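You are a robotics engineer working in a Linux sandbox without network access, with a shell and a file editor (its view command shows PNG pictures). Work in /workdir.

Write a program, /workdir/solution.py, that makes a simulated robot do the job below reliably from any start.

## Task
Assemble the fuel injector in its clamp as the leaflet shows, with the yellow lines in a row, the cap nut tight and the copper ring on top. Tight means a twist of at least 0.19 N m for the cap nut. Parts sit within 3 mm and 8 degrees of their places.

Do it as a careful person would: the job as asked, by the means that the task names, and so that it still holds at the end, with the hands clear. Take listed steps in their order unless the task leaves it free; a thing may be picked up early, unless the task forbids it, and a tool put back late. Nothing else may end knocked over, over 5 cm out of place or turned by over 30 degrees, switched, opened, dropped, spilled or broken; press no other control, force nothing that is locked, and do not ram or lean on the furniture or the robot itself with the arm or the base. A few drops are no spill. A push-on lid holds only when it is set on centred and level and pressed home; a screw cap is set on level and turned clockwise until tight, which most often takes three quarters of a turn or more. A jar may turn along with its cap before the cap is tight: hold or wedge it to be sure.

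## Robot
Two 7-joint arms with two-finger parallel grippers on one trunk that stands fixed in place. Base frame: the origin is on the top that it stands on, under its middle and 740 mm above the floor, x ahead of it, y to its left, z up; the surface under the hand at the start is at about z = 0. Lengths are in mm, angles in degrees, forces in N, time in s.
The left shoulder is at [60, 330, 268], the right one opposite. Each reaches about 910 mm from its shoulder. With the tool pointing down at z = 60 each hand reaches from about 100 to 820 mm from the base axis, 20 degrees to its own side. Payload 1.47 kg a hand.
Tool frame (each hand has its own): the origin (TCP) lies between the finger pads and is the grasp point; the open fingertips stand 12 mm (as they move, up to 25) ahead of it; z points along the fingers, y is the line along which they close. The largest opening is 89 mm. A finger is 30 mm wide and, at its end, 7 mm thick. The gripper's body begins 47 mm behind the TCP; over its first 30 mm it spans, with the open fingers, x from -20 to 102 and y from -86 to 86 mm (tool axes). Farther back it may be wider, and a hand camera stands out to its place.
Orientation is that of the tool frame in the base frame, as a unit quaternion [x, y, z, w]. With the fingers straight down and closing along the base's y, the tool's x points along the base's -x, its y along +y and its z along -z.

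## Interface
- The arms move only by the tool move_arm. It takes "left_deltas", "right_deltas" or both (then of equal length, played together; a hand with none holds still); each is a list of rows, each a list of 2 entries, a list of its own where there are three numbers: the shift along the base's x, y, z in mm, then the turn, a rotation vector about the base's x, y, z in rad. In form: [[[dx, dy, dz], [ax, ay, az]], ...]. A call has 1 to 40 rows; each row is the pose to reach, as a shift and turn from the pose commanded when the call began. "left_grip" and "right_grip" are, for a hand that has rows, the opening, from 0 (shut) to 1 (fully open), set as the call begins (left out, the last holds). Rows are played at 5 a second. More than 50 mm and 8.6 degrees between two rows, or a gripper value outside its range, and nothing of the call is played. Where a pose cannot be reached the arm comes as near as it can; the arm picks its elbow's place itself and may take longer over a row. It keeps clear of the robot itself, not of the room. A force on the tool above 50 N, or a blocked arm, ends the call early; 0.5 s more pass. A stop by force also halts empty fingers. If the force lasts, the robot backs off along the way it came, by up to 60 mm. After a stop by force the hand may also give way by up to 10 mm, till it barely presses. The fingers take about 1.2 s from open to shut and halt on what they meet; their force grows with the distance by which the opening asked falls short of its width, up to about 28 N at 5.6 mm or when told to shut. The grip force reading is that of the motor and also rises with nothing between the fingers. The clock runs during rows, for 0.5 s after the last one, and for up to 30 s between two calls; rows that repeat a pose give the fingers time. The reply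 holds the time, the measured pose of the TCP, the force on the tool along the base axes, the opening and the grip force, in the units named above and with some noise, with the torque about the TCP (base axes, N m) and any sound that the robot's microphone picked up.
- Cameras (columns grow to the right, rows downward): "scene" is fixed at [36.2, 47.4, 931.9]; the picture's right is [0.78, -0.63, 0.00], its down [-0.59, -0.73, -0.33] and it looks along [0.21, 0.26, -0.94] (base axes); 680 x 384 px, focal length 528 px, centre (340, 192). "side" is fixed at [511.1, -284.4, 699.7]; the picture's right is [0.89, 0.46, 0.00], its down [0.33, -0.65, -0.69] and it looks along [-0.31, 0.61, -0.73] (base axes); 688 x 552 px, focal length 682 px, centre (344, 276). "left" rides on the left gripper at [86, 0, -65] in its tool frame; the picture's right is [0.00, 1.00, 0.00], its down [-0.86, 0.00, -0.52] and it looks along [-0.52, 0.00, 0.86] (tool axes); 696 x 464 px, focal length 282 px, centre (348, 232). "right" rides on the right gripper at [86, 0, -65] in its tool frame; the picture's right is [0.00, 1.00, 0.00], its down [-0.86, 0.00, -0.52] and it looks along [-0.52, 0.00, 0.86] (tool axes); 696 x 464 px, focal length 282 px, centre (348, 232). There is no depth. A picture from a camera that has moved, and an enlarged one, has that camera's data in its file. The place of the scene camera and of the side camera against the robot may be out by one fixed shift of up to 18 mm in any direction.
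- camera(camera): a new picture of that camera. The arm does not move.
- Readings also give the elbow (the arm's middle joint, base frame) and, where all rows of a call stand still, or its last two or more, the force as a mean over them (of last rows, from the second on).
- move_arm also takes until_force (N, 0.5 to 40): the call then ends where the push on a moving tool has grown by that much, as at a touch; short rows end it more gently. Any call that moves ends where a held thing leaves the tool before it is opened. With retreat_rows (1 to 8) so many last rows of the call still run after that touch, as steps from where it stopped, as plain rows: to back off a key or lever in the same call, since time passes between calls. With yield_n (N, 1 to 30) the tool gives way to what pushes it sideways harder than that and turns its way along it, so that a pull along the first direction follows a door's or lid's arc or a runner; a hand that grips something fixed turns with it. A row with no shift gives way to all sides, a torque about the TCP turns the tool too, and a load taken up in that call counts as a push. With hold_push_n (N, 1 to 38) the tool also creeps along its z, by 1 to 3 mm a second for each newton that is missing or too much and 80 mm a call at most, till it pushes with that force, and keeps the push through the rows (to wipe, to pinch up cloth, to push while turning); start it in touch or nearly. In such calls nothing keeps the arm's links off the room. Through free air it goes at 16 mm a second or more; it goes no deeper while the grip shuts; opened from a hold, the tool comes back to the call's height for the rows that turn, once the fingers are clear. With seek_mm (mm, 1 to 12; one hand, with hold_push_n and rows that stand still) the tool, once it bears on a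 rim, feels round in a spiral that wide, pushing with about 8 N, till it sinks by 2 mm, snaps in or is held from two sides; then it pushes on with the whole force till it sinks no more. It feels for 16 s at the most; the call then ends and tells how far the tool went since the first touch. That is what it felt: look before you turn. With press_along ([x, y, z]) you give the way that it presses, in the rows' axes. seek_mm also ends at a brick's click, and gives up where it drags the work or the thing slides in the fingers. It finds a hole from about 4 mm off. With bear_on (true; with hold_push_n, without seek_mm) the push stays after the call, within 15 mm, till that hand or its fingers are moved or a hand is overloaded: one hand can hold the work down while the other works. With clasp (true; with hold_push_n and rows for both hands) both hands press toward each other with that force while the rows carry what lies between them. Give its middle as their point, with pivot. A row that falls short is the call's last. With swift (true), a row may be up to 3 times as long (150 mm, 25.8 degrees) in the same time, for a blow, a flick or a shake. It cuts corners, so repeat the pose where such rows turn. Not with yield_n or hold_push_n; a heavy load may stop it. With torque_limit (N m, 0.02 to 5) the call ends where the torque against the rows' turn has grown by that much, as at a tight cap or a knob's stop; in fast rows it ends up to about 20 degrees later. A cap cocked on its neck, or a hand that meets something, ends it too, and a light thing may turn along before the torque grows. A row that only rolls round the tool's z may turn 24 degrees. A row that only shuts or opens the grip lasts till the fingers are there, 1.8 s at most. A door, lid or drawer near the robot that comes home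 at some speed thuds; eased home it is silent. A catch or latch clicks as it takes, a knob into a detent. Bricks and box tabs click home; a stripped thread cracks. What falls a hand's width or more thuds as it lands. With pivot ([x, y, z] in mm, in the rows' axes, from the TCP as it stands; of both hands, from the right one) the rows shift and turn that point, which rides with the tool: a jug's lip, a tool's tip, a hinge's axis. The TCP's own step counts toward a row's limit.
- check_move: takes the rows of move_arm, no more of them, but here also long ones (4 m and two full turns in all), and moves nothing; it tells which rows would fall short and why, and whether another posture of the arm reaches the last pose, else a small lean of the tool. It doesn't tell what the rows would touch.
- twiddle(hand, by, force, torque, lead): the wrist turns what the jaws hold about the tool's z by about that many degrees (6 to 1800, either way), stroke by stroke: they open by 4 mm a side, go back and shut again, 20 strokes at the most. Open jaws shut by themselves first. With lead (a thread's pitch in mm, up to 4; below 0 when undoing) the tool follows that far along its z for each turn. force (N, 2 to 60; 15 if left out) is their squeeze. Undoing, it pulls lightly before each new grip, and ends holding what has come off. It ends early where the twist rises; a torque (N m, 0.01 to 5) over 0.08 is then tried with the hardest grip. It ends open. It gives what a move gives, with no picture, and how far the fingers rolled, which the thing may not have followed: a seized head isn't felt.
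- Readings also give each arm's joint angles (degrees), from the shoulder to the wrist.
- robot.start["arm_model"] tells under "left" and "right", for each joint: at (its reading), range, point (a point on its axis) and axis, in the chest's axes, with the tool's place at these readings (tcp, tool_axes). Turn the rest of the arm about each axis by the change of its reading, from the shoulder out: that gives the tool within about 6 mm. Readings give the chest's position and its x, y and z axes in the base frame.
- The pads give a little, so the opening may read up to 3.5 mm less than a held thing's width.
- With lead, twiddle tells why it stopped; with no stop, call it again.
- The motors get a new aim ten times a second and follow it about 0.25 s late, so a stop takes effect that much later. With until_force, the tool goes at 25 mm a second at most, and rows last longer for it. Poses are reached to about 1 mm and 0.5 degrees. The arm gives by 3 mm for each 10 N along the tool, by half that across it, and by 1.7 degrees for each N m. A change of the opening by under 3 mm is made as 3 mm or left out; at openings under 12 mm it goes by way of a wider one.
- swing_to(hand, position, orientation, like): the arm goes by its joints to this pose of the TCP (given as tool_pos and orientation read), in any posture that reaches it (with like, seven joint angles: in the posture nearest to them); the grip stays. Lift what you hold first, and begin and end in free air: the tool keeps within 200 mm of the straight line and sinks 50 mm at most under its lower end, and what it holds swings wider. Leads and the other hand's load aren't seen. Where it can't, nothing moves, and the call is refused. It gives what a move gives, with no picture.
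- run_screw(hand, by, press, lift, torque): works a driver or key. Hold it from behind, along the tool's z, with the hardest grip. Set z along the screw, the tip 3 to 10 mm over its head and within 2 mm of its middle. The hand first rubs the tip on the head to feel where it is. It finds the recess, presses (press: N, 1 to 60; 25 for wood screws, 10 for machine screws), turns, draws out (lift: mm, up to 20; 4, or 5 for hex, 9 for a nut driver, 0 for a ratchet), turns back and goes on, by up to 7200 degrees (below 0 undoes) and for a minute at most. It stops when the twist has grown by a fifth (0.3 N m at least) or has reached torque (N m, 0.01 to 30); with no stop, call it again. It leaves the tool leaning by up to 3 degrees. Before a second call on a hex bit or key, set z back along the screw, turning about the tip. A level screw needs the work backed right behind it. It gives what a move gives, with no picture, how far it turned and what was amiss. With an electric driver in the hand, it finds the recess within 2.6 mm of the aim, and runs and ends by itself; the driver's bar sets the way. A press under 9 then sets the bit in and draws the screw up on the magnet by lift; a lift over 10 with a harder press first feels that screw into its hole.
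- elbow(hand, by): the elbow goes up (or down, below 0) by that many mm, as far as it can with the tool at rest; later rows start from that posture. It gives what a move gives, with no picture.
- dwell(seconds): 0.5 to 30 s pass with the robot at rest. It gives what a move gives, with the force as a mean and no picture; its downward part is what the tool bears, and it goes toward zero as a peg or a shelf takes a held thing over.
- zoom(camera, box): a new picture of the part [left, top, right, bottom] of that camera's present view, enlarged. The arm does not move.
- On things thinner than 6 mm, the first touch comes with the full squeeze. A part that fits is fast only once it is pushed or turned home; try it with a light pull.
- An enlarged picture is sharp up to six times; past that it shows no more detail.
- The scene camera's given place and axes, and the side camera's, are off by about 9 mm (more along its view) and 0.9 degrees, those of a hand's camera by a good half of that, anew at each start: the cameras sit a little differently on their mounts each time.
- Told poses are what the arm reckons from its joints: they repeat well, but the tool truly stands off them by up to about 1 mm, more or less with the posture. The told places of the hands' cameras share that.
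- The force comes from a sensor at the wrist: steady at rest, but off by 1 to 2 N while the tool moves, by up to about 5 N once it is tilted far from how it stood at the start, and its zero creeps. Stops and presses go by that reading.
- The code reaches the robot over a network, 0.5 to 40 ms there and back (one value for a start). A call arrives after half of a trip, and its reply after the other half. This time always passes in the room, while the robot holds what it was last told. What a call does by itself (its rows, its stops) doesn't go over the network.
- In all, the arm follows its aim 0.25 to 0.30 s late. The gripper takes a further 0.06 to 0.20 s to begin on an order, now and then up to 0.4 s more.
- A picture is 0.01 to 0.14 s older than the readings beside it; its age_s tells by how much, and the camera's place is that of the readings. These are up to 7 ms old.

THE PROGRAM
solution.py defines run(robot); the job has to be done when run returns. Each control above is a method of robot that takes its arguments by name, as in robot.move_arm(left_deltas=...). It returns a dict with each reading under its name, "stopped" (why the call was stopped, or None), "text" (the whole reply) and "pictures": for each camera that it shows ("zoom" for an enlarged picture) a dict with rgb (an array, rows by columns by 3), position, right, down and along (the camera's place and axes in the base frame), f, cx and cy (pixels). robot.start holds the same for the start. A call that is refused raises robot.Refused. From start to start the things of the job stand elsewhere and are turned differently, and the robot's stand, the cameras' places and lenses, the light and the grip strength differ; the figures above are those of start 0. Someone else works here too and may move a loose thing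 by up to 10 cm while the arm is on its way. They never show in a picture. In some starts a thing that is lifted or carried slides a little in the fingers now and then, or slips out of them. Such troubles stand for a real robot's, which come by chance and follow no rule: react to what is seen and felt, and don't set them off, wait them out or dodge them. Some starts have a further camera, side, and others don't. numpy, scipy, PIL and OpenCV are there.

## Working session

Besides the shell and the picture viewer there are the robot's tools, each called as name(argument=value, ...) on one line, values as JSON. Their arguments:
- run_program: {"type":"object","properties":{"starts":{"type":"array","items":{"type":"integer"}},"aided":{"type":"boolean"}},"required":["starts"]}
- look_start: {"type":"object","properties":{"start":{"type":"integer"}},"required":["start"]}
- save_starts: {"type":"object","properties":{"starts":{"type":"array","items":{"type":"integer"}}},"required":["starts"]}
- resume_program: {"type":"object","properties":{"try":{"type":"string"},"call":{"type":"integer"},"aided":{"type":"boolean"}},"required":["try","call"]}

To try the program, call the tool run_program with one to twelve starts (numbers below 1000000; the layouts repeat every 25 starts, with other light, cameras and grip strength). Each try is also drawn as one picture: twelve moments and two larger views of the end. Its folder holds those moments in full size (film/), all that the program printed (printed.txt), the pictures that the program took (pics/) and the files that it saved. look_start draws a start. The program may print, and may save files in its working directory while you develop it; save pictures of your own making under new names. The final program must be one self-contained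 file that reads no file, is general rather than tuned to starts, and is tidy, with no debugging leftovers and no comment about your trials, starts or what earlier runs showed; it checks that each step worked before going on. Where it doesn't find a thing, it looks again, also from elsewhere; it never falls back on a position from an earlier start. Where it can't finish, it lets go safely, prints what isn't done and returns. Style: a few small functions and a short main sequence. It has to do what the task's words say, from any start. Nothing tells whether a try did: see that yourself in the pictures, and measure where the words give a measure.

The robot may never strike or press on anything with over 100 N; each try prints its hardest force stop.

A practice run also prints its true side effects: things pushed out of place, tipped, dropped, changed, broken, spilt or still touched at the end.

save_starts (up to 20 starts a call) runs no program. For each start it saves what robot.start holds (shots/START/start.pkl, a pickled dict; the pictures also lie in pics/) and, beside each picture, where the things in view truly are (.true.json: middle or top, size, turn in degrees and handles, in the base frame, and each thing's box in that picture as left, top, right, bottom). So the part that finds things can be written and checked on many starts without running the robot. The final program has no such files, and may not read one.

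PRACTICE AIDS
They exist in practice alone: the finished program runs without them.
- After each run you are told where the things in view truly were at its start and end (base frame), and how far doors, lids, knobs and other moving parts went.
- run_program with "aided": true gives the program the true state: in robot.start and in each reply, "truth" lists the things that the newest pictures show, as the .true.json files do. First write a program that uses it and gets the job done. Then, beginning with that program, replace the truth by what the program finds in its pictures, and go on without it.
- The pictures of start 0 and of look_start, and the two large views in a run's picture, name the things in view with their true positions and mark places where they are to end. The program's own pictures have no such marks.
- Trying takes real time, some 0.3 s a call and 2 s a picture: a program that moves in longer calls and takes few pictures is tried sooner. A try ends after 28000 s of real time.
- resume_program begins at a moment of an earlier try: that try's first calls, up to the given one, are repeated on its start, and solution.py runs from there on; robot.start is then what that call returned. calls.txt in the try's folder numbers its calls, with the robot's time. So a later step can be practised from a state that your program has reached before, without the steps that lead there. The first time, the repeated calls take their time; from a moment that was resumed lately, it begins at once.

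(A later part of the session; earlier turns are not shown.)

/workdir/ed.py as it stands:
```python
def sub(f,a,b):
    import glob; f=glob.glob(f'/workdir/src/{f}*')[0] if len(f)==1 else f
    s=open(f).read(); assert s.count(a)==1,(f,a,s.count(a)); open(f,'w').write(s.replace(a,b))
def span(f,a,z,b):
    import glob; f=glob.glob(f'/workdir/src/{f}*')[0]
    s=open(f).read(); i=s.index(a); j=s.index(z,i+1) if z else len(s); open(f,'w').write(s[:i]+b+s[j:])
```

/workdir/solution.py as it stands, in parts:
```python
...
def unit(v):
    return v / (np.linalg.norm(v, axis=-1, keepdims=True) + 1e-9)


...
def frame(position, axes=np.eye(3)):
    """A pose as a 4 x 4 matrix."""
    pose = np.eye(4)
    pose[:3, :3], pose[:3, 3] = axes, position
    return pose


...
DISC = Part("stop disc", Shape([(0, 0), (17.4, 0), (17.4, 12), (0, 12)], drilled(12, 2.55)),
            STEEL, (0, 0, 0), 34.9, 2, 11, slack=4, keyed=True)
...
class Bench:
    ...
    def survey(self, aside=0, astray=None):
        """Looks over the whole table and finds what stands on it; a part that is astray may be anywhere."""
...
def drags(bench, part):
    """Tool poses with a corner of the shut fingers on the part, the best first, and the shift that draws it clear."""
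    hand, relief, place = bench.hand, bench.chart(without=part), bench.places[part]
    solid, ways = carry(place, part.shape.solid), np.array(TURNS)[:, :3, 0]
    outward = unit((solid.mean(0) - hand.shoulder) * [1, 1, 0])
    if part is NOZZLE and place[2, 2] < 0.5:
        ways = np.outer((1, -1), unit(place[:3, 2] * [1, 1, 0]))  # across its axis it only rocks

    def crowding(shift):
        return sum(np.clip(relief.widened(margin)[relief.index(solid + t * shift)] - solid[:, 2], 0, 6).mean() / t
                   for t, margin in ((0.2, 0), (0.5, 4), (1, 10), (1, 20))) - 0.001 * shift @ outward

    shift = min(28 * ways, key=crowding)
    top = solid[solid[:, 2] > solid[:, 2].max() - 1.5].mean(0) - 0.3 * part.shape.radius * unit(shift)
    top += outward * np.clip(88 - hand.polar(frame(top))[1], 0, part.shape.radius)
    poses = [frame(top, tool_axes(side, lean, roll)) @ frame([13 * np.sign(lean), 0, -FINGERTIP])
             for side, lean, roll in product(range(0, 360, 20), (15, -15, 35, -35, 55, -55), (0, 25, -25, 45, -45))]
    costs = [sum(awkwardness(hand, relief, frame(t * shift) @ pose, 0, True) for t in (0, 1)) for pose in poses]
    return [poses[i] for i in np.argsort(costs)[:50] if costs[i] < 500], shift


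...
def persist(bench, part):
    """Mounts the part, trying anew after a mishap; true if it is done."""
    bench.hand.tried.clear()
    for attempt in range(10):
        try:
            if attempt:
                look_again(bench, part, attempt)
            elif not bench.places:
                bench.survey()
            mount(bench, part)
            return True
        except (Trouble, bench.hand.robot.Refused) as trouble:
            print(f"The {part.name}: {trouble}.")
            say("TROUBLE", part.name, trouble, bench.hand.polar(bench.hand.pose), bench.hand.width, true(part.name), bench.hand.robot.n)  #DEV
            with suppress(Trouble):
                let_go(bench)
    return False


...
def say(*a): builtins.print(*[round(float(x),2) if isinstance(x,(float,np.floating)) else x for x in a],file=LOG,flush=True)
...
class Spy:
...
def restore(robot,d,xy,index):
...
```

```bash
cd /workdir && cat runs/058_start1024/log.txt | sed 's/\[np.float.*\]//' | grep -v -e lean -e REFUSED | cut -c1-130 | head -50
```

```text
restored 0.98
locate stop disc [160.5 300.4   6. ] 1.0  T160 301 6 t0 y139
 DRAGGED [-22.7   6.7   0. ] [-17.7 119.4  39.9 -42.3 -35.    0. ] [-19.    4.3 -11.3] T193 343 6 t0 y135
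   SHORT 46 [ 0.   0.3 27.1  0.2  0.   0.1] [-19. 100.  56. -41. -35.   0.] [ 40. -17.   1. 175. -13.  56.  -8.]
locate stop disc [193.7 342.2   6. ] 1.0  T193 343 6 t0 y135
   SHORT 90 [  0.1   0.3 -15.2  -0.2   0.2  -0.3] [  7. 146.  50. -87.  35.   0.] [ -42.  -38.   -7.  181.   27.   61. -145.]
   SHORT 93 [ 0.1 -0.6 -8.4  0.  -0.1  0.4] [  7. 146.  36. -87.  35.   0.] [ -33.  -30.  -16.  181.   25.   52. -146.]
   SHORT 94 [-28.   -2.5   1.3   0.    0.    0. ] [  7. 118.  44. -88.  35.  -0.] [ -33.  -29.  -16.  181.   25.   52. -146.]
 DRAGGED [-27.9  -2.5   0. ] [  6.7 145.9  39.9 -86.7  35.    0. ] [0.  0.6 3.1] T193 343 6 t0 y135
locate stop disc [193.3 342.3   6. ] 1.0  T193 343 6 t0 y135
 DRAGGED [-27.9  -2.6   0. ] [  6.7 146.8  39.9  73.3 -35.    0. ] [-25.2  -0.9   0.5] T168 341 6 t0 y135
   SHORT 141 [ 0.2  0.8 15.2 -0.  -0.5  0.1] [  8. 122.  56.  72. -35.  -0.] [-40. -24.  -3. 178.  23.  57.  20.]
locate stop disc [169.  342.3   6. ] 1.0  T169 342 6 t0 y135
 DRAGGED [-27.8  -3.1   0. ] [  8.4 133.2  37.3 -88.4  35.  -25. ] [-17.7  -1.2   2.2] T152 341 6 t0 y136
   SHORT 192 [1.7 1.3 2.9 0.  0.  0. ] [  9. 116.  58. -89.  35. -25.] [ -41.  -16.   -2.  171.   19.   66. -129.]
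locate stop disc [152.9 342.2   6. ] 1.0  T152 342 6 t0 y133
 DRAGGED [-12.5  -1.6   0. ] [  9.6 117.3  37.3 -89.6  35.  -25. ] [-1.5  0.6  2.1] T152 343 6 t0 y133
   SHORT 243 [3.3 1.5 3.2 0.  0.  0. ] [ 10. 116.  58. -90.  35. -25.] [ -41.  -16.   -2.  171.   18.   65. -129.]
locate stop disc [152.7 343.6   6. ] 1.0  T153 343 6 t0 y131
TROUBLE stop disc the fingers could not get round it [  7.5 176.4 120.8 -44.9  -2.3  -2.2] 0.0 T153 343 6 t0 y131 305
 set 0.36 [ 0.3 -0.1  1.6] [0.1 0. ] T153 343 6 t0 y131 316
locate stop disc [152.9 343.4   6. ] 1.0  T153 343 6 t0 y131
TROUBLE stop disc the fingers could not get round it [  7.4 176.9 120.8 -44.8  -2.2  -2. ] 0.0 T153 343 6 t0 y131 400
 set 0.39 [0.9 0.  2.8] [0.1 0. ] T153 343 6 t0 y131 411
locate stop disc [153.2 343.3   6. ] 1.0  T153 343 6 t0 y131
TROUBLE stop disc the fingers could not get round it [  7.3 176.2 121.3 -45.   -2.1  -2. ] 0.0 T153 343 6 t0 y131 495
 set 0.35 [ 0.2 -0.2  1.7] [0.1 0. ] T153 343 6 t0 y131 506
locate stop disc [153.1 343.3   6. ] 1.0  T153 343 6 t0 y131
TROUBLE stop disc the fingers could not get round it [  7.6 176.3 121.  -45.   -2.2  -2.1] 0.0 T153 343 6 t0 y131 589
 set 0.44 [ 0.7 -0.1  2.1] [0.1 0. ] T153 343 6 t0 y131 600
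locate stop disc [153.  343.4   6. ] 1.0  T153 343 6 t0 y131
TROUBLE stop disc the fingers could not get round it [  7.4 176.7 121.2 -45.   -2.2  -2.1] 0.0 T153 343 6 t0 y131 684
 set 0.35 [ 0.2 -0.   1.6] [0.1 0. ] T153 343 6 t0 y131 695
locate stop disc [152.9 343.4   6. ] 1.0  T153 343 6 t0 y131
TROUBLE stop disc the fingers could not get round it [  7.4 176.1 121.  -45.   -2.3  -2.1] 0.0 T153 343 6 t0 y131 779
 set 0.41 [0.4 0.2 2.2] [0.1 0. ] T153 343 6 t0 y131 790
locate stop disc [153.1 343.4   6. ] 1.0  T153 343 6 t0 y131
TROUBLE stop disc the fingers could not get round it [  7.4 176.1 121.1 -45.   -2.2  -2.2] 0.0 T153 343 6 t0 y131 872
 set 0.31 [0.4 0.  1.7] [0.1 0. ] T153 343 6 t0 y131 883
locate stop disc [153.3 343.6   6. ] 1.0  T153 343 6 t0 y131
TROUBLE stop disc the fingers could not get round it [  7.5 176.1 121.1 -45.1  -2.1  -2. ] 0.0 T153 343 6 t0 y131 965
 set 0.31 [ 0.3 -0.1  1.4] [0.1 0. ] T153 343 6 t0 y131 976
locate stop disc [153.1 343.5   6. ] 1.0  T153 343 6 t0 y131
TROUBLE stop disc the fingers could not get round it [  7.3 176.3 120.8 -44.8  -2.2  -2. ] 0.0 T153 343 6 t0 y131 1058
 set 0.39 [ 0.4 -0.1  1.9] [0.1 0. ] T153 343 6 t0 y131 1069
locate stop disc [153.1 343.5   6. ] 1.0  T153 343 6 t0 y131
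TROUBLE stop disc the fingers could not get round it [  7.4 176.6 121.2 -44.8  -2.1  -2. ] 0.0 T153 343 6 t0 y131 1153
RESULT False
```

```bash
cd /workdir && python - <<'E'
from ed import *
span('h','''    top = solid[solid[:, 2] > solid''','''    poses = [frame(top''','''    tops = solid[solid[:, 2] > solid[:, 2].max() - 1.5]
    rear, tops = tops.mean(0) - 0.3 * part.shape.radius * unit(shift), 0.75 * tops + 0.25 * tops.mean(0)
    top = min(tops, key=lambda top: np.linalg.norm(top - rear) - 2 * min(110, (top - hand.shoulder) @ outward))
''')
E
cat > tprobe.py <<'E'
def run(robot):
    robot=Spy(robot); b=restore(robot,'046_start1024',(282,338),5); h=b.hand
    b.survey(0,DISC); say('RESULT',persist(b,DISC))
E
./mk tprobe.py; sed -i 's/for attempt in range(10)/for attempt in range(4)/' solution.py; head -2 runs/058_start1024/calls.txt; wc -l runs/058_start1024/calls.txt; grep camera runs/058_start1024/calls.txt | awk '$1>440 && $1<520{print $1}' | tr '\n' ' '
```

```text
1 0.8 s move_arm
2 4.1 s swing_to
1402 runs/058_start1024/calls.txt
446 451 454 457 460 463 466 488 
```

resume_program(try="058_start1024", call=446, aided=true)

```text
start 1024: the program ran to its end; ended at 920 s after 210 calls; force stops 0; side effects: none; picture: runs/059_start1024/film.png
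truly, at the start (base frame, mm): spacer sleeve middle [414.0, 276.0, 7.0], turned -1.0 degrees; spring middle [343.0, 432.0, 16.0], turned 37.0 degrees; thrust piece middle [389.0, 442.0, 10.0], turned -45.0 degrees; dowel pin middle [218.0, 501.0, 19.0], turned -78.0 degrees; dowel pin middle [228.0, 452.0, 19.0], turned -78.0 degrees; stop disc middle [160.0, 301.0, 6.0], turned 139.0 degrees; nozzle needle middle [208.0, 550.0, 31.0], turned -78.0 degrees; nozzle middle [161.0, 414.0, 30.0], turned 118.0 degrees; copper ring middle [372.0, 184.0, 18.0], turned -72.0 degrees; cap nut middle [136.0, 212.0, 22.0], turned 9.0 degrees; valve bonnet middle [360.0, -65.0, 23.0], turned -82.0 degrees; corroded disc middle [475.0, -89.0, 37.0], turned -82.0 degrees; ring peg middle [372.0, 184.0, 11.0], turned -72.0 degrees; new disc middle [370.0, -200.0, 37.0], turned -82.0 degrees; injector leaflet middle [530.0, 384.0, 133.0], turned -81.0 degrees
truly, at the end (base frame, mm): thrust piece middle [282.0, 338.0, 90.0], turned 5.0 degrees; dowel pin middle [277.0, 349.0, 105.0], turned -115.0 degrees; dowel pin middle [280.0, 325.0, 105.0], turned -98.0 degrees; stop disc middle [282.0, 337.0, 106.0], turned -82.0 degrees; nozzle needle middle [208.0, 550.0, 31.0], turned -78.0 degrees; nozzle middle [161.0, 414.0, 30.0], turned 118.0 degrees; copper ring middle [372.0, 184.0, 18.0], turned -72.0 degrees; cap nut middle [136.0, 212.0, 22.0], turned 9.0 degrees; parts holder middle [246.0, 506.0, 14.0], turned -78.0 degrees; ring peg middle [372.0, 184.0, 11.0], turned -72.0 degrees; injector leaflet middle [530.0, 384.0, 133.0], turned -81.0 degrees; new disc middle [370.0, -200.0, 37.0], turned -82.0 degrees; scrap tray middle [434.0, -575.0, 15.0], turned -82.0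 degrees; valve bonnet middle [360.0, -65.0, 23.0], turned -82.0 degrees
The stop disc: the fingers could not get round it.
```

```bash
cd /workdir && cat runs/059_start1024/log.txt | sed 's/\[np.float.*\]//' | grep -v -e lean -e REFUSED -e " set " | cut -c1-130 | head -30
```

```text
restored 0.98
locate stop disc [158.6 342.7   6. ] 1.0  T158 343 6 t0 y133
 DRAGGED [28.  0.  0.] [  2.  104.1  36.3 -42.  -35.   25. ] [27.5 -0.2  3.3] T185 343 6 t0 y133
TROUBLE stop disc the fingers could not get round it [  1.5 131.6  39.6 -41.3 -35.1  25. ] 0.0 T185 343 6 t0 y133 120
locate stop disc [184.8 342.4   6. ] 1.0  T185 342 6 t0 y131
 hover 0.91 [-0.2  0. ] [  4.5 128.5  29.  -38.9  -9.    0. ] [110.2  -9.    0. ] 54.68
 gripped 34.8 [ 0.   0.  -0.2  0.   0.1 -0. ] [0.0, 0.0, -0.2] 186
 entry [281.5 337.4 131.1] T282 337 131 t0 y-82 198
  peck [ 0.5  0.4 -0.2] T283 337 106 t0 y-82
RESULT True
```

```bash
cd /workdir; cat tdrop.py; timeout 570 ./par e17.py $(seq 0 24) > o3.txt; cat o1.txt o2.txt | wc -l; grep -c . o3.txt; grep -o -e "^[0-9]* " -e "[a-z ]*NONE r[0-9]*" -e "NOIK [a-z.0-9]*" -e "Error.*" o1.txt o2.txt -h | tr '\n' ' '
```

```text
_insert=insert; DROPPED=set(); RNG=np.random.default_rng()
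def insert(bench,part,grasp):
    if part in DROPPED: return _insert(bench,part,grasp)
    DROPPED.add(part); h=bench.hand; f=RNG.uniform(0.15,0.85); place=raised(grasp.tool(grasp.goal),40)
    p=h.aim.copy(); p[:2,3]+=f*(place-p)[:2,3]; p[2,3]=RNG.uniform(100,max(place[2,3],150)); p=raised(p,max(0,bench.relief.rise(carry(p,h.points()),14)+33))
    with suppress(Trouble): bench.travel(p)
    h.load=h.load[:0]; h.grip(h.width+5); h.robot.dwell(seconds=2); h.look(); say('DROP',part.name,p[:3,3],true(part.name))
    raise Trouble('test drop')
_persist=persist
def persist(bench,part):
    say('RESULT',part.name,_persist(bench,part)); return True
def print(*a): pass
25
25
1  3  5  7  9  11  13  15  17  19  21  23  0  2  4  6  8  10  12  14  16  18  20  22  24  
```

```bash
cd /workdir && ./mk tdrop.py
```

```text
(no output)
```

run_program(starts=[128,133,139,141,144,146], aided=true)

```text
start 128: the program ran to its end; ended at 2909 s after 1697 calls; force stops 1, the hardest at 58 N; side effects: none; picture: runs/060_start128/film.png
truly, at the start (base frame, mm): spacer sleeve middle [160.0, 461.0, 7.0], turned 106.0 degrees; spring middle [301.0, 700.0, 8.0], turned 112.0 degrees; thrust piece middle [286.0, 409.0, 10.0], turned -94.0 degrees; stop disc middle [52.0, 523.0, 6.0], turned -162.0 degrees; nozzle needle middle [211.0, 654.0, 31.0], turned -80.0 degrees; nozzle middle [24.0, 418.0, 30.0], turned 137.0 degrees; copper ring middle [173.0, 135.0, 18.0], turned -83.0 degrees; cap nut middle [294.0, 241.0, 22.0], turned -154.0 degrees; corroded disc middle [366.0, -47.0, 37.0], turned -86.0 degrees; valve bonnet middle [254.0, -14.0, 23.0], turned -86.0 degrees; new disc middle [252.0, -149.0, 37.0], turned -86.0 degrees; ring peg middle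 [173.0, 135.0, 11.0], turned -83.0 degrees; parts holder middle [248.0, 610.0, 14.0], turned -80.0 degrees; injector leaflet middle [458.0, 435.0, 133.0], turned -87.0 degrees
truly, at the end (base frame, mm): spacer sleeve middle [208.0, 394.0, 51.0], turned -20.0 degrees; spring middle [209.0, 394.0, 73.0], turned -172.0 degrees; thrust piece middle [209.0, 394.0, 90.0], turned 8.0 degrees; stop disc middle [209.0, 394.0, 106.0], turned -92.0 degrees; nozzle needle middle [209.0, 394.0, 127.0], turned 169.0 degrees; nozzle middle [208.0, 394.0, 142.0], turned -97.0 degrees; copper ring middle [208.0, 394.0, 144.0], turned -29.0 degrees; cap nut middle [208.0, 394.0, 112.0], turned 76.0 degrees; injector leaflet middle [458.0, 435.0, 133.0], turned -87.0 degrees; parts holder middle [248.0, 610.0, 14.0], turned -79.0 degrees; valve leaflet middle [546.0, -306.0, 133.0], turned -86.0 degrees; scrap tray middle [286.0, -528.0, 15.0], turned -86.0 degrees; ring peg middle [173.0, 135.0, 11.0], turned -83.0 degrees; new disc middle [254.0, -151.0, 37.0], turned -85.0 degrees

start 133: the program ran to its end; ended at 8239 s after 4543 calls; force stops 0; side effects: fi nut on the floor; picture: runs/060_start133/film.png
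truly, at the start (base frame, mm): spacer sleeve middle [256.0, 577.0, 8.0], turned 24.0 degrees; spring middle [256.0, 361.0, 16.0], turned -98.0 degrees; thrust piece middle [376.0, 314.0, 10.0], turned 115.0 degrees; dowel pin middle [286.0, 491.0, 19.0], turned -87.0 degrees; dowel pin middle [288.0, 441.0, 19.0], turned -87.0 degrees; stop disc middle [330.0, 88.0, 6.0], turned -49.0 degrees; nozzle needle middle [283.0, 541.0, 31.0], turned -87.0 degrees; nozzle middle [274.0, 153.0, 30.0], turned -61.0 degrees; copper ring middle [189.0, 44.0, 18.0], turned -80.0 degrees; cap nut middle [163.0, 279.0, 22.0], turned -85.0 degrees; valve leaflet middle [494.0, -471.0, 133.0], turned -98.0 degrees; corroded disc middle [370.0, -180.0, 37.0], turned -98.0 degrees; new disc middle [238.0, -258.0, 37.0], turned -98.0 degrees; valve bonnet middle [267.0, -125.0, 23.0], turned -98.0 degrees
truly, at the end (base frame, mm): spacer sleeve middle [305.0, 284.0, 51.0], turned 144.0 degrees; spring middle [304.0, 283.0, 73.0], turned 115.0 degrees; thrust piece middle [305.0, 283.0, 90.0], turned 51.0 degrees; dowel pin middle [295.0, 325.0, 25.0], turned -120.0 degrees; stop disc middle [330.0, 88.0, 6.0], turned -49.0 degrees; nozzle needle middle [298.0, 350.0, 26.0], turned -76.0 degrees; nozzle middle [314.0, 280.0, 137.0], turned -78.0 degrees; copper ring middle [303.0, 284.0, 144.0], turned 5.0 degrees; cap nut middle [-978.0, 730.0, -718.0], turned 34.0 degrees; parts holder middle [314.0, 492.0, 14.0], turned -87.0 degrees; injector leaflet middle [507.0, 308.0, 133.0], turned -97.0 degrees; valve leaflet middle [494.0, -471.0, 133.0], turned -98.0 degrees; ring peg middle [184.0, 46.0, 11.0], turned -84.0 degrees; new disc middle [238.0, -258.0, 37.0], turned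 -98.0 degrees; corroded disc middle [370.0, -180.0, 37.0], turned -98.0 degrees; scrap tray middle [194.0, -635.0, 15.0], turned -98.0 degrees

start 139: the program ran to its end; ended at 7486 s after 4549 calls; force stops 0; side effects: fi nut was dropped, not set down; fi nozzle was dropped, not set down; picture: runs/060_start139/film.png
truly, at the start (base frame, mm): spacer sleeve middle [399.0, 160.0, 7.0], turned 16.0 degrees; spring middle [390.0, 200.0, 16.0], turned -169.0 degrees; thrust piece middle [326.0, 319.0, 20.0], turned 161.0 degrees; dowel pin middle [291.0, 478.0, 19.0], turned -133.0 degrees; dowel pin middle [257.0, 441.0, 19.0], turned -133.0 degrees; stop disc middle [209.0, 316.0, 6.0], turned -38.0 degrees; nozzle needle middle [325.0, 514.0, 31.0], turned -133.0 degrees; nozzle middle [417.0, 365.0, 30.0], turned 170.0 degrees; copper ring middle [377.0, 89.0, 18.0], turned -115.0 degrees; cap nut middle [295.0, 131.0, 22.0], turned -152.0 degrees; ring peg middle [377.0, 89.0, 11.0], turned -115.0 degrees; valve bonnet middle [285.0, -149.0, 23.0], turned -101.0 degrees; corroded disc middle [386.0, -208.0, 37.0], turned -101.0 degrees
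truly, at the end (base frame, mm): spacer sleeve middle [340.0, 258.0, 51.0], turned -115.0 degrees; spring middle [341.0, 258.0, 73.0], turned 37.0 degrees; thrust piece middle [341.0, 258.0, 90.0], turned 0.0 degrees; stop disc middle [209.0, 316.0, 6.0], turned -38.0 degrees; nozzle needle middle [348.0, 257.0, 125.0], turned 115.0 degrees; nozzle middle [350.0, 259.0, 137.0], turned -120.0 degrees; copper ring middle [341.0, 269.0, 142.0], turned -92.0 degrees; cap nut middle [81.0, -77.0, 22.0], turned -102.0 degrees; valve bonnet middle [284.0, -151.0, 23.0], turned -99.0 degrees; new disc middle [250.0, -280.0, 37.0], turned -101.0 degrees; valve leaflet middle [497.0, -504.0, 133.0], turned -101.0 degrees; corroded disc middle [386.0, -208.0, 37.0], turned -101.0 degrees; ring peg middle [378.0, 89.0, 11.0], turned -118.0 degrees; scrap tray middle [190.0, -655.0, 15.0], turned -101.0 degrees

start 141: the program ran to its end; ended at 4613 s after 2607 calls; force stops 1, the hardest at 50 N; side effects: fi nut on the floor; picture: runs/060_start141/film.png
truly, at the start (base frame, mm): spacer sleeve middle [496.0, 532.0, 7.0], turned -2.0 degrees; spring middle [522.0, 210.0, 16.0], turned -96.0 degrees; thrust piece middle [512.0, 90.0, 10.0], turned -39.0 degrees; dowel pin middle [313.0, 410.0, 19.0], turned -126.0 degrees; dowel pin middle [283.0, 370.0, 19.0], turned -126.0 degrees; stop disc middle [515.0, 258.0, 6.0], turned 102.0 degrees; nozzle needle middle [342.0, 451.0, 31.0], turned -126.0 degrees; nozzle middle [369.0, 117.0, 30.0], turned 100.0 degrees; copper ring middle [256.0, 11.0, 18.0], turned -132.0 degrees; cap nut middle [269.0, 130.0, 22.0], turned 154.0 degrees; parts holder middle [335.0, 394.0, 14.0], turned -126.0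 degrees; ring peg middle [256.0, 11.0, 11.0], turned -132.0 degrees; injector leaflet middle [648.0, 124.0, 133.0], turned -99.0 degrees; valve bonnet middle [345.0, -174.0, 23.0], turned -100.0 degrees; corroded disc middle [447.0, -232.0, 37.0], turned -100.0 degrees
truly, at the end (base frame, mm): spacer sleeve middle [393.0, 233.0, 51.0], turned 61.0 degrees; spring middle [393.0, 233.0, 73.0], turned -83.0 degrees; thrust piece middle [393.0, 233.0, 90.0], turned -112.0 degrees; dowel pin middle [391.0, 246.0, 105.0], turned -176.0 degrees; dowel pin middle [388.0, 223.0, 105.0], turned 56.0 degrees; stop disc middle [394.0, 234.0, 106.0], turned -99.0 degrees; nozzle needle middle [424.0, 389.0, 4.0], turned -6.0 degrees; nozzle middle [394.0, 234.0, 142.0], turned -98.0 degrees; copper ring middle [394.0, 234.0, 132.0], turned -123.0 degrees; cap nut middle [-686.0, -648.0, -718.0], turned 121.0 degrees; parts holder middle [335.0, 394.0, 14.0], turned -126.0 degrees; new disc middle [313.0, -306.0, 37.0], turned -100.0 degrees; injector leaflet middle [649.0, 124.0, 133.0], turned -99.0 degrees; corroded disc middle [447.0, -232.0, 37.0], turned -100.0 degrees; valve bonnet middle [345.0, -176.0, 23.0], turned -104.0 degrees; ring peg middle [256.0, 11.0, 11.0], turned -132.0 degrees

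start 144: the program ran to its end; ended at 7484 s after 4259 calls; force stops 3, the hardest at 72 N; side effects: none; picture: runs/060_start144/film.png
truly, at the start (base frame, mm): spacer sleeve middle [416.0, 442.0, 7.0], turned -83.0 degrees; spring middle [176.0, 543.0, 16.0], turned -42.0 degrees; thrust piece middle [213.0, 154.0, 10.0], turned -123.0 degrees; dowel pin middle [288.0, 504.0, 19.0], turned -110.0 degrees; dowel pin middle [271.0, 457.0, 19.0], turned -110.0 degrees; stop disc middle [338.0, 204.0, 6.0], turned 158.0 degrees; nozzle needle middle [305.0, 551.0, 31.0], turned -110.0 degrees; nozzle middle [288.0, 146.0, 30.0], turned 76.0 degrees; copper ring middle [245.0, 59.0, 18.0], turned -67.0 degrees; cap nut middle [171.0, 382.0, 22.0], turned 129.0 degrees; ring peg middle [245.0, 59.0, 11.0], turned -67.0 degrees; injector leaflet middle [556.0, 288.0, 133.0], turned -91.0 degrees; valve bonnet middle [283.0, -96.0, 23.0], turned -94.0 degrees; corroded disc middle [390.0, -142.0, 37.0], turned -94.0 degrees; new disc middle [265.0, -230.0, 37.0], turned -94.0 degrees
truly, at the end (base frame, mm): thrust piece middle [237.0, 82.0, 12.0], turned 100.0 degrees; dowel pin middle [281.0, 396.0, 2.0], turned 171.0 degrees; stop disc middle [338.0, 204.0, 6.0], turned 158.0 degrees; nozzle needle middle [288.0, 315.0, 70.0], turned -19.0 degrees; nozzle middle [437.0, 131.0, 13.0], turned 73.0 degrees; copper ring middle [290.0, 315.0, 144.0], turned 86.0 degrees; cap nut middle [289.0, 315.0, 112.0], turned -63.0 degrees; parts holder middle [314.0, 495.0, 14.0], turned -110.0 degrees; injector leaflet middle [562.0, 290.0, 133.0], turned -89.0 degrees; valve leaflet middle [537.0, -422.0, 133.0], turned -94.0 degrees;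 new disc middle [265.0, -230.0, 37.0], turned -94.0 degrees; ring peg middle [242.0, 53.0, 11.0], turned -69.0 degrees; scrap tray middle [251.0, -610.0, 15.0], turned -94.0 degrees; corroded disc middle [390.0, -142.0, 37.0], turned -94.0 degrees

start 146: the program ran to its end; ended at 6072 s after 3470 calls; force stops 0; side effects: fi nozzle on the floor; picture: runs/060_start146/film.png
truly, at the start (base frame, mm): spacer sleeve middle [191.0, 543.0, 7.0], turned 160.0 degrees; spring middle [177.0, 278.0, 16.0], turned 56.0 degrees; thrust piece middle [358.0, 269.0, 10.0], turned -99.0 degrees; stop disc middle [135.0, 158.0, 6.0], turned 76.0 degrees; nozzle needle middle [316.0, 572.0, 31.0], turned -104.0 degrees; nozzle middle [244.0, 211.0, 30.0], turned -66.0 degrees; copper ring middle [317.0, 195.0, 18.0], turned -104.0 degrees; cap nut middle [132.0, 86.0, 22.0], turned -72.0 degrees; corroded disc middle [405.0, -111.0, 37.0], turned -92.0 degrees; valve bonnet middle [296.0, -68.0, 23.0], turned -92.0 degrees; ring peg middle [317.0, 195.0, 11.0], turned -104.0 degrees; injector leaflet middle [538.0, 310.0, 133.0], turned -92.0 degrees; new disc middle [282.0, -203.0, 37.0], turned -92.0 degrees
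truly, at the end (base frame, mm): spacer sleeve middle [289.0, 342.0, 51.0], turned 165.0 degrees; spring middle [289.0, 343.0, 73.0], turned -63.0 degrees; thrust piece middle [289.0, 342.0, 90.0], turned 132.0 degrees; dowel pin middle [293.0, 424.0, 15.0], turned -86.0 degrees; dowel pin middle [272.0, 426.0, 2.0], turned 1.0 degrees; stop disc middle [134.0, 159.0, 6.0], turned 75.0 degrees; nozzle needle middle [296.0, 397.0, 36.0], turned -90.0 degrees; nozzle middle [519.0, -804.0, -726.0], turned 126.0 degrees; copper ring middle [289.0, 342.0, 144.0], turned 20.0 degrees; cap nut middle [289.0, 343.0, 112.0], turned 101.0 degrees; injector leaflet middle [539.0, 310.0, 133.0], turned -93.0 degrees; ring peg middle [319.0, 187.0, 11.0], turned -104.0 degrees; parts holder middle [331.0, 516.0, 14.0], turned -105.0 degrees; valve leaflet middle [560.0, -386.0, 133.0], turned -92.0 degrees; new disc middle [282.0, -203.0, 37.0], turned -92.0 degrees; scrap tray middle [280.0, -583.0, 15.0], turned -92.0 degrees
```

```bash
cd /workdir && for d in runs/060_*; do echo -n "$d: "; grep -c "RESULT.*True" $d/log.txt; grep "RESULT.*False" $d/log.txt | tr '\n' ';'; grep TROUBLE $d/log.txt | grep -v "test drop" | sed 's/ \[.*//; s/TROUBLE //' | uniq -c | tr -s ' ' | tr '\n' ';'; echo; done
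```

```text
runs/060_start128: 10
 1 spacer sleeve it is not held properly; 1 dowel pin it would not go in; 1 dowel pin it is not held properly; 1 nozzle the arm did not get there; 1 nozzle the camera could not be brought there;
runs/060_start133: 4
RESULT dowel pin False;RESULT stop disc False;RESULT nozzle needle False;RESULT nozzle False;RESULT cap nut False;RESULT copper ring False; 3 thrust piece the fingers could not get round it; 1 dowel pin it was not found; 1 dowel pin the camera could not be brought there; 1 dowel pin it is not held properly; 5 dowel pin it was not found; 1 dowel pin it is not held properly; 10 stop disc nothing was felt where it should be; 9 nozzle needle it was not found; 1 nozzle it does not show in its seat; 1 nozzle the camera could not be brought there; 2 nozzle it was not found; 1 nozzle the camera could not be brought there; 2 nozzle it was not found; 1 nozzle the camera could not be brought there; 1 nozzle it was not found; 3 cap nut it was not found; 5 cap nut the camera could not be brought there; 1 cap nut it was not found; 1 copper ring it does not show in its seat; 1 copper ring it was not found; 1 copper ring the fingers could not get round it; 6 copper ring it was not found;
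runs/060_start139: 5
RESULT dowel pin False;RESULT stop disc False;RESULT nozzle False;RESULT cap nut False;RESULT copper ring False; 1 thrust piece the fingers could not get round it; 2 thrust piece it was not found; 1 dowel pin it was not found; 6 dowel pin the fingers could not get round it; 1 dowel pin it was not found; 6 dowel pin the fingers could not get round it; 2 dowel pin it was not found; 10 stop disc nothing was felt where it should be; 1 nozzle it slipped out of the fingers; 1 nozzle the arm did not get there; 1 nozzle it slipped out of the fingers; 1 nozzle the fingers met something on the way down; 1 nozzle it does not show in its seat; 1 nozzle the camera could not be brought there; 1 nozzle it was not found; 1 nozzle the camera could not be brought there; 1 nozzle it was not found; 9 cap nut it would not go in; 1 copper ring it would not go in; 1 copper ring it does not show in its seat; 1 copper ring it is no longer where it was; 1 copper ring it was not found; 1 copper ring the fingers met something on the way down; 1 copper ring it was not found; 1 copper ring the fingers met something on the way down; 1 copper ring it was not found; 1 copper ring the fingers could not get round it;
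runs/060_start141: 7
RESULT nozzle needle False;RESULT cap nut False;RESULT copper ring False; 1 nozzle needle it is not held properly; 3 nozzle needle the fingers could not get round it; 2 nozzle needle it is not held properly; 1 nozzle needle the fingers could not get round it; 1 nozzle needle it would not go in; 1 nozzle needle it is not held properly; 9 cap nut it was not found; 1 copper ring it does not show in its seat; 8 copper ring it was not found;
runs/060_start144: 4
RESULT thrust piece False;RESULT dowel pin False;RESULT dowel pin False;RESULT stop disc False;RESULT nozzle needle False;RESULT nozzle False; 6 thrust piece the camera could not be brought there; 1 thrust piece it was not found; 2 thrust piece the camera could not be brought there; 8 dowel pin the fingers could not get round it; 1 dowel pin it was not found; 5 dowel pin the fingers could not get round it; 1 dowel pin it is not held properly; 3 dowel pin the fingers could not get round it; 10 stop disc nothing was felt where it should be; 2 nozzle needle it was not found; 1 nozzle needle it does not show in its seat; 3 nozzle needle it is no longer where it was; 1 nozzle needle it was not found; 1 nozzle needle it is not held properly; 1 nozzle needle it is no longer where it was; 2 nozzle it does not show in its seat; 4 nozzle the fingers met something on the way down; 1 nozzle it slipped out of the fingers; 2 nozzle the fingers met something on the way down; 2 cap nut the fingers could not get round it; 1 copper ring the fingers met something on the way down;
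runs/060_start146: 5
RESULT dowel pin False;RESULT dowel pin False;RESULT stop disc False;RESULT nozzle needle False;RESULT nozzle False; 18 dowel pin the fingers could not get round it; 10 stop disc nothing was felt where it should be; 2 nozzle needle it was not found; 1 nozzle needle it is no longer where it was; 3 nozzle needle it was not found; 2 nozzle needle it is no longer where it was; 1 nozzle needle it was not found; 6 nozzle it does not show in its seat; 3 nozzle the camera could not be brought there;
```

```bash
cd /workdir && ls && wc -l src/*
```

```text
build.py
dev.py
devhook.py
devlib.py
dr
e1.py
e10.py
e11.py
e12.py
e13.py
e14.py
e15.py
e16.py
e17.py
e18.py
e2.py
e20.py
e21.py
e22.py
e23.py
e24.py
e25.py
e26.py
e27.py
e28.py
e3.py
e30.py
e31.py
e32.py
e33.py
e34.py
e35.py
e36.py
e37.py
e38.py
e39.py
e4.py
e40.py
e41.py
e42.py
e43.py
e44.py
e45.py
e5.py
e50.py
e51.py
e52.py
e53.py
e54.py
e55.py
e56.py
e57.py
e58.py
e6.py
e7.py
e8.py
e9.py
ed.py
ev
final1.py
final2.py
k1.py
k2.py
kin.py
lg
m0.pkl
m1.pkl
mk
mv.py
o1.txt
o2.txt
o3.txt
par
pics
runs
seats.py
sh.py
sheet.py
shots
show.py
solution.py
src
start0
t.py
t_main.py
tdrop.py
tl.py
tprobe.py
tres.py
tres2.py
v
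   67 src/a_geom.py
   14 src/b_const.py
  255 src/c_see.py
  207 src/d_hand.py
   76 src/e_map.py
   85 src/f_parts.py
  301 src/g_site.py
  158 src/h_grasp.py
  261 src/i_job.py
   48 src/j_main.py
 1472 total
```

```bash
cd /workdir && cat build.py && python build.py && wc solution.py && awk '{ if (length($0) > m) m = length($0) } END { print m }' solution.py && grep -n "SC\b\|say(" solution.py | head
```

```text
import glob
parts=[''.join(l for l in open(f) if '#DEV' not in l).strip('\n') for f in sorted(glob.glob('/workdir/src/*.py'))]
s='\n\n\n'.join(parts)+'\n'
open('/workdir/solution.py','w').write(s)
print(len(s.splitlines()),'lines; longest',max(map(len,s.splitlines())))
1461 lines; longest 120
 1461  9224 73435 solution.py
120
680:        return [0] + [105 if self is NOZZLE else 90] * (self not in (DISC, RING)) + [180] * (self in (THRUST, NUT))
687:            turns = np.array_split(yaws, 1 if tilts else 3) if tilt % 180 else [yaws[:None if self is DISC else 1]]
698:DISC = Part("stop disc", Shape([(0, 0), (17.4, 0), (17.4, 12), (0, 12)], drilled(12, 2.55)),
710:PARTS = [SLEEVE, SPRING, THRUST, *PINS, DISC, NEEDLE, NOZZLE, NUT, RING]
822:        for part in (*PINS, NEEDLE, RING, SPRING, SLEEVE, NUT, NOZZLE, DISC, THRUST):
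894:        mistaken = [pose for other, pose in loose.items() if {part, other} == {DISC, NOZZLE}]
1227:    hand, (poses, shift), push = bench.hand, drags(bench, part), 8 if part in (DISC, NOZZLE, NUT) else 3
1404:        if part is DISC:
```

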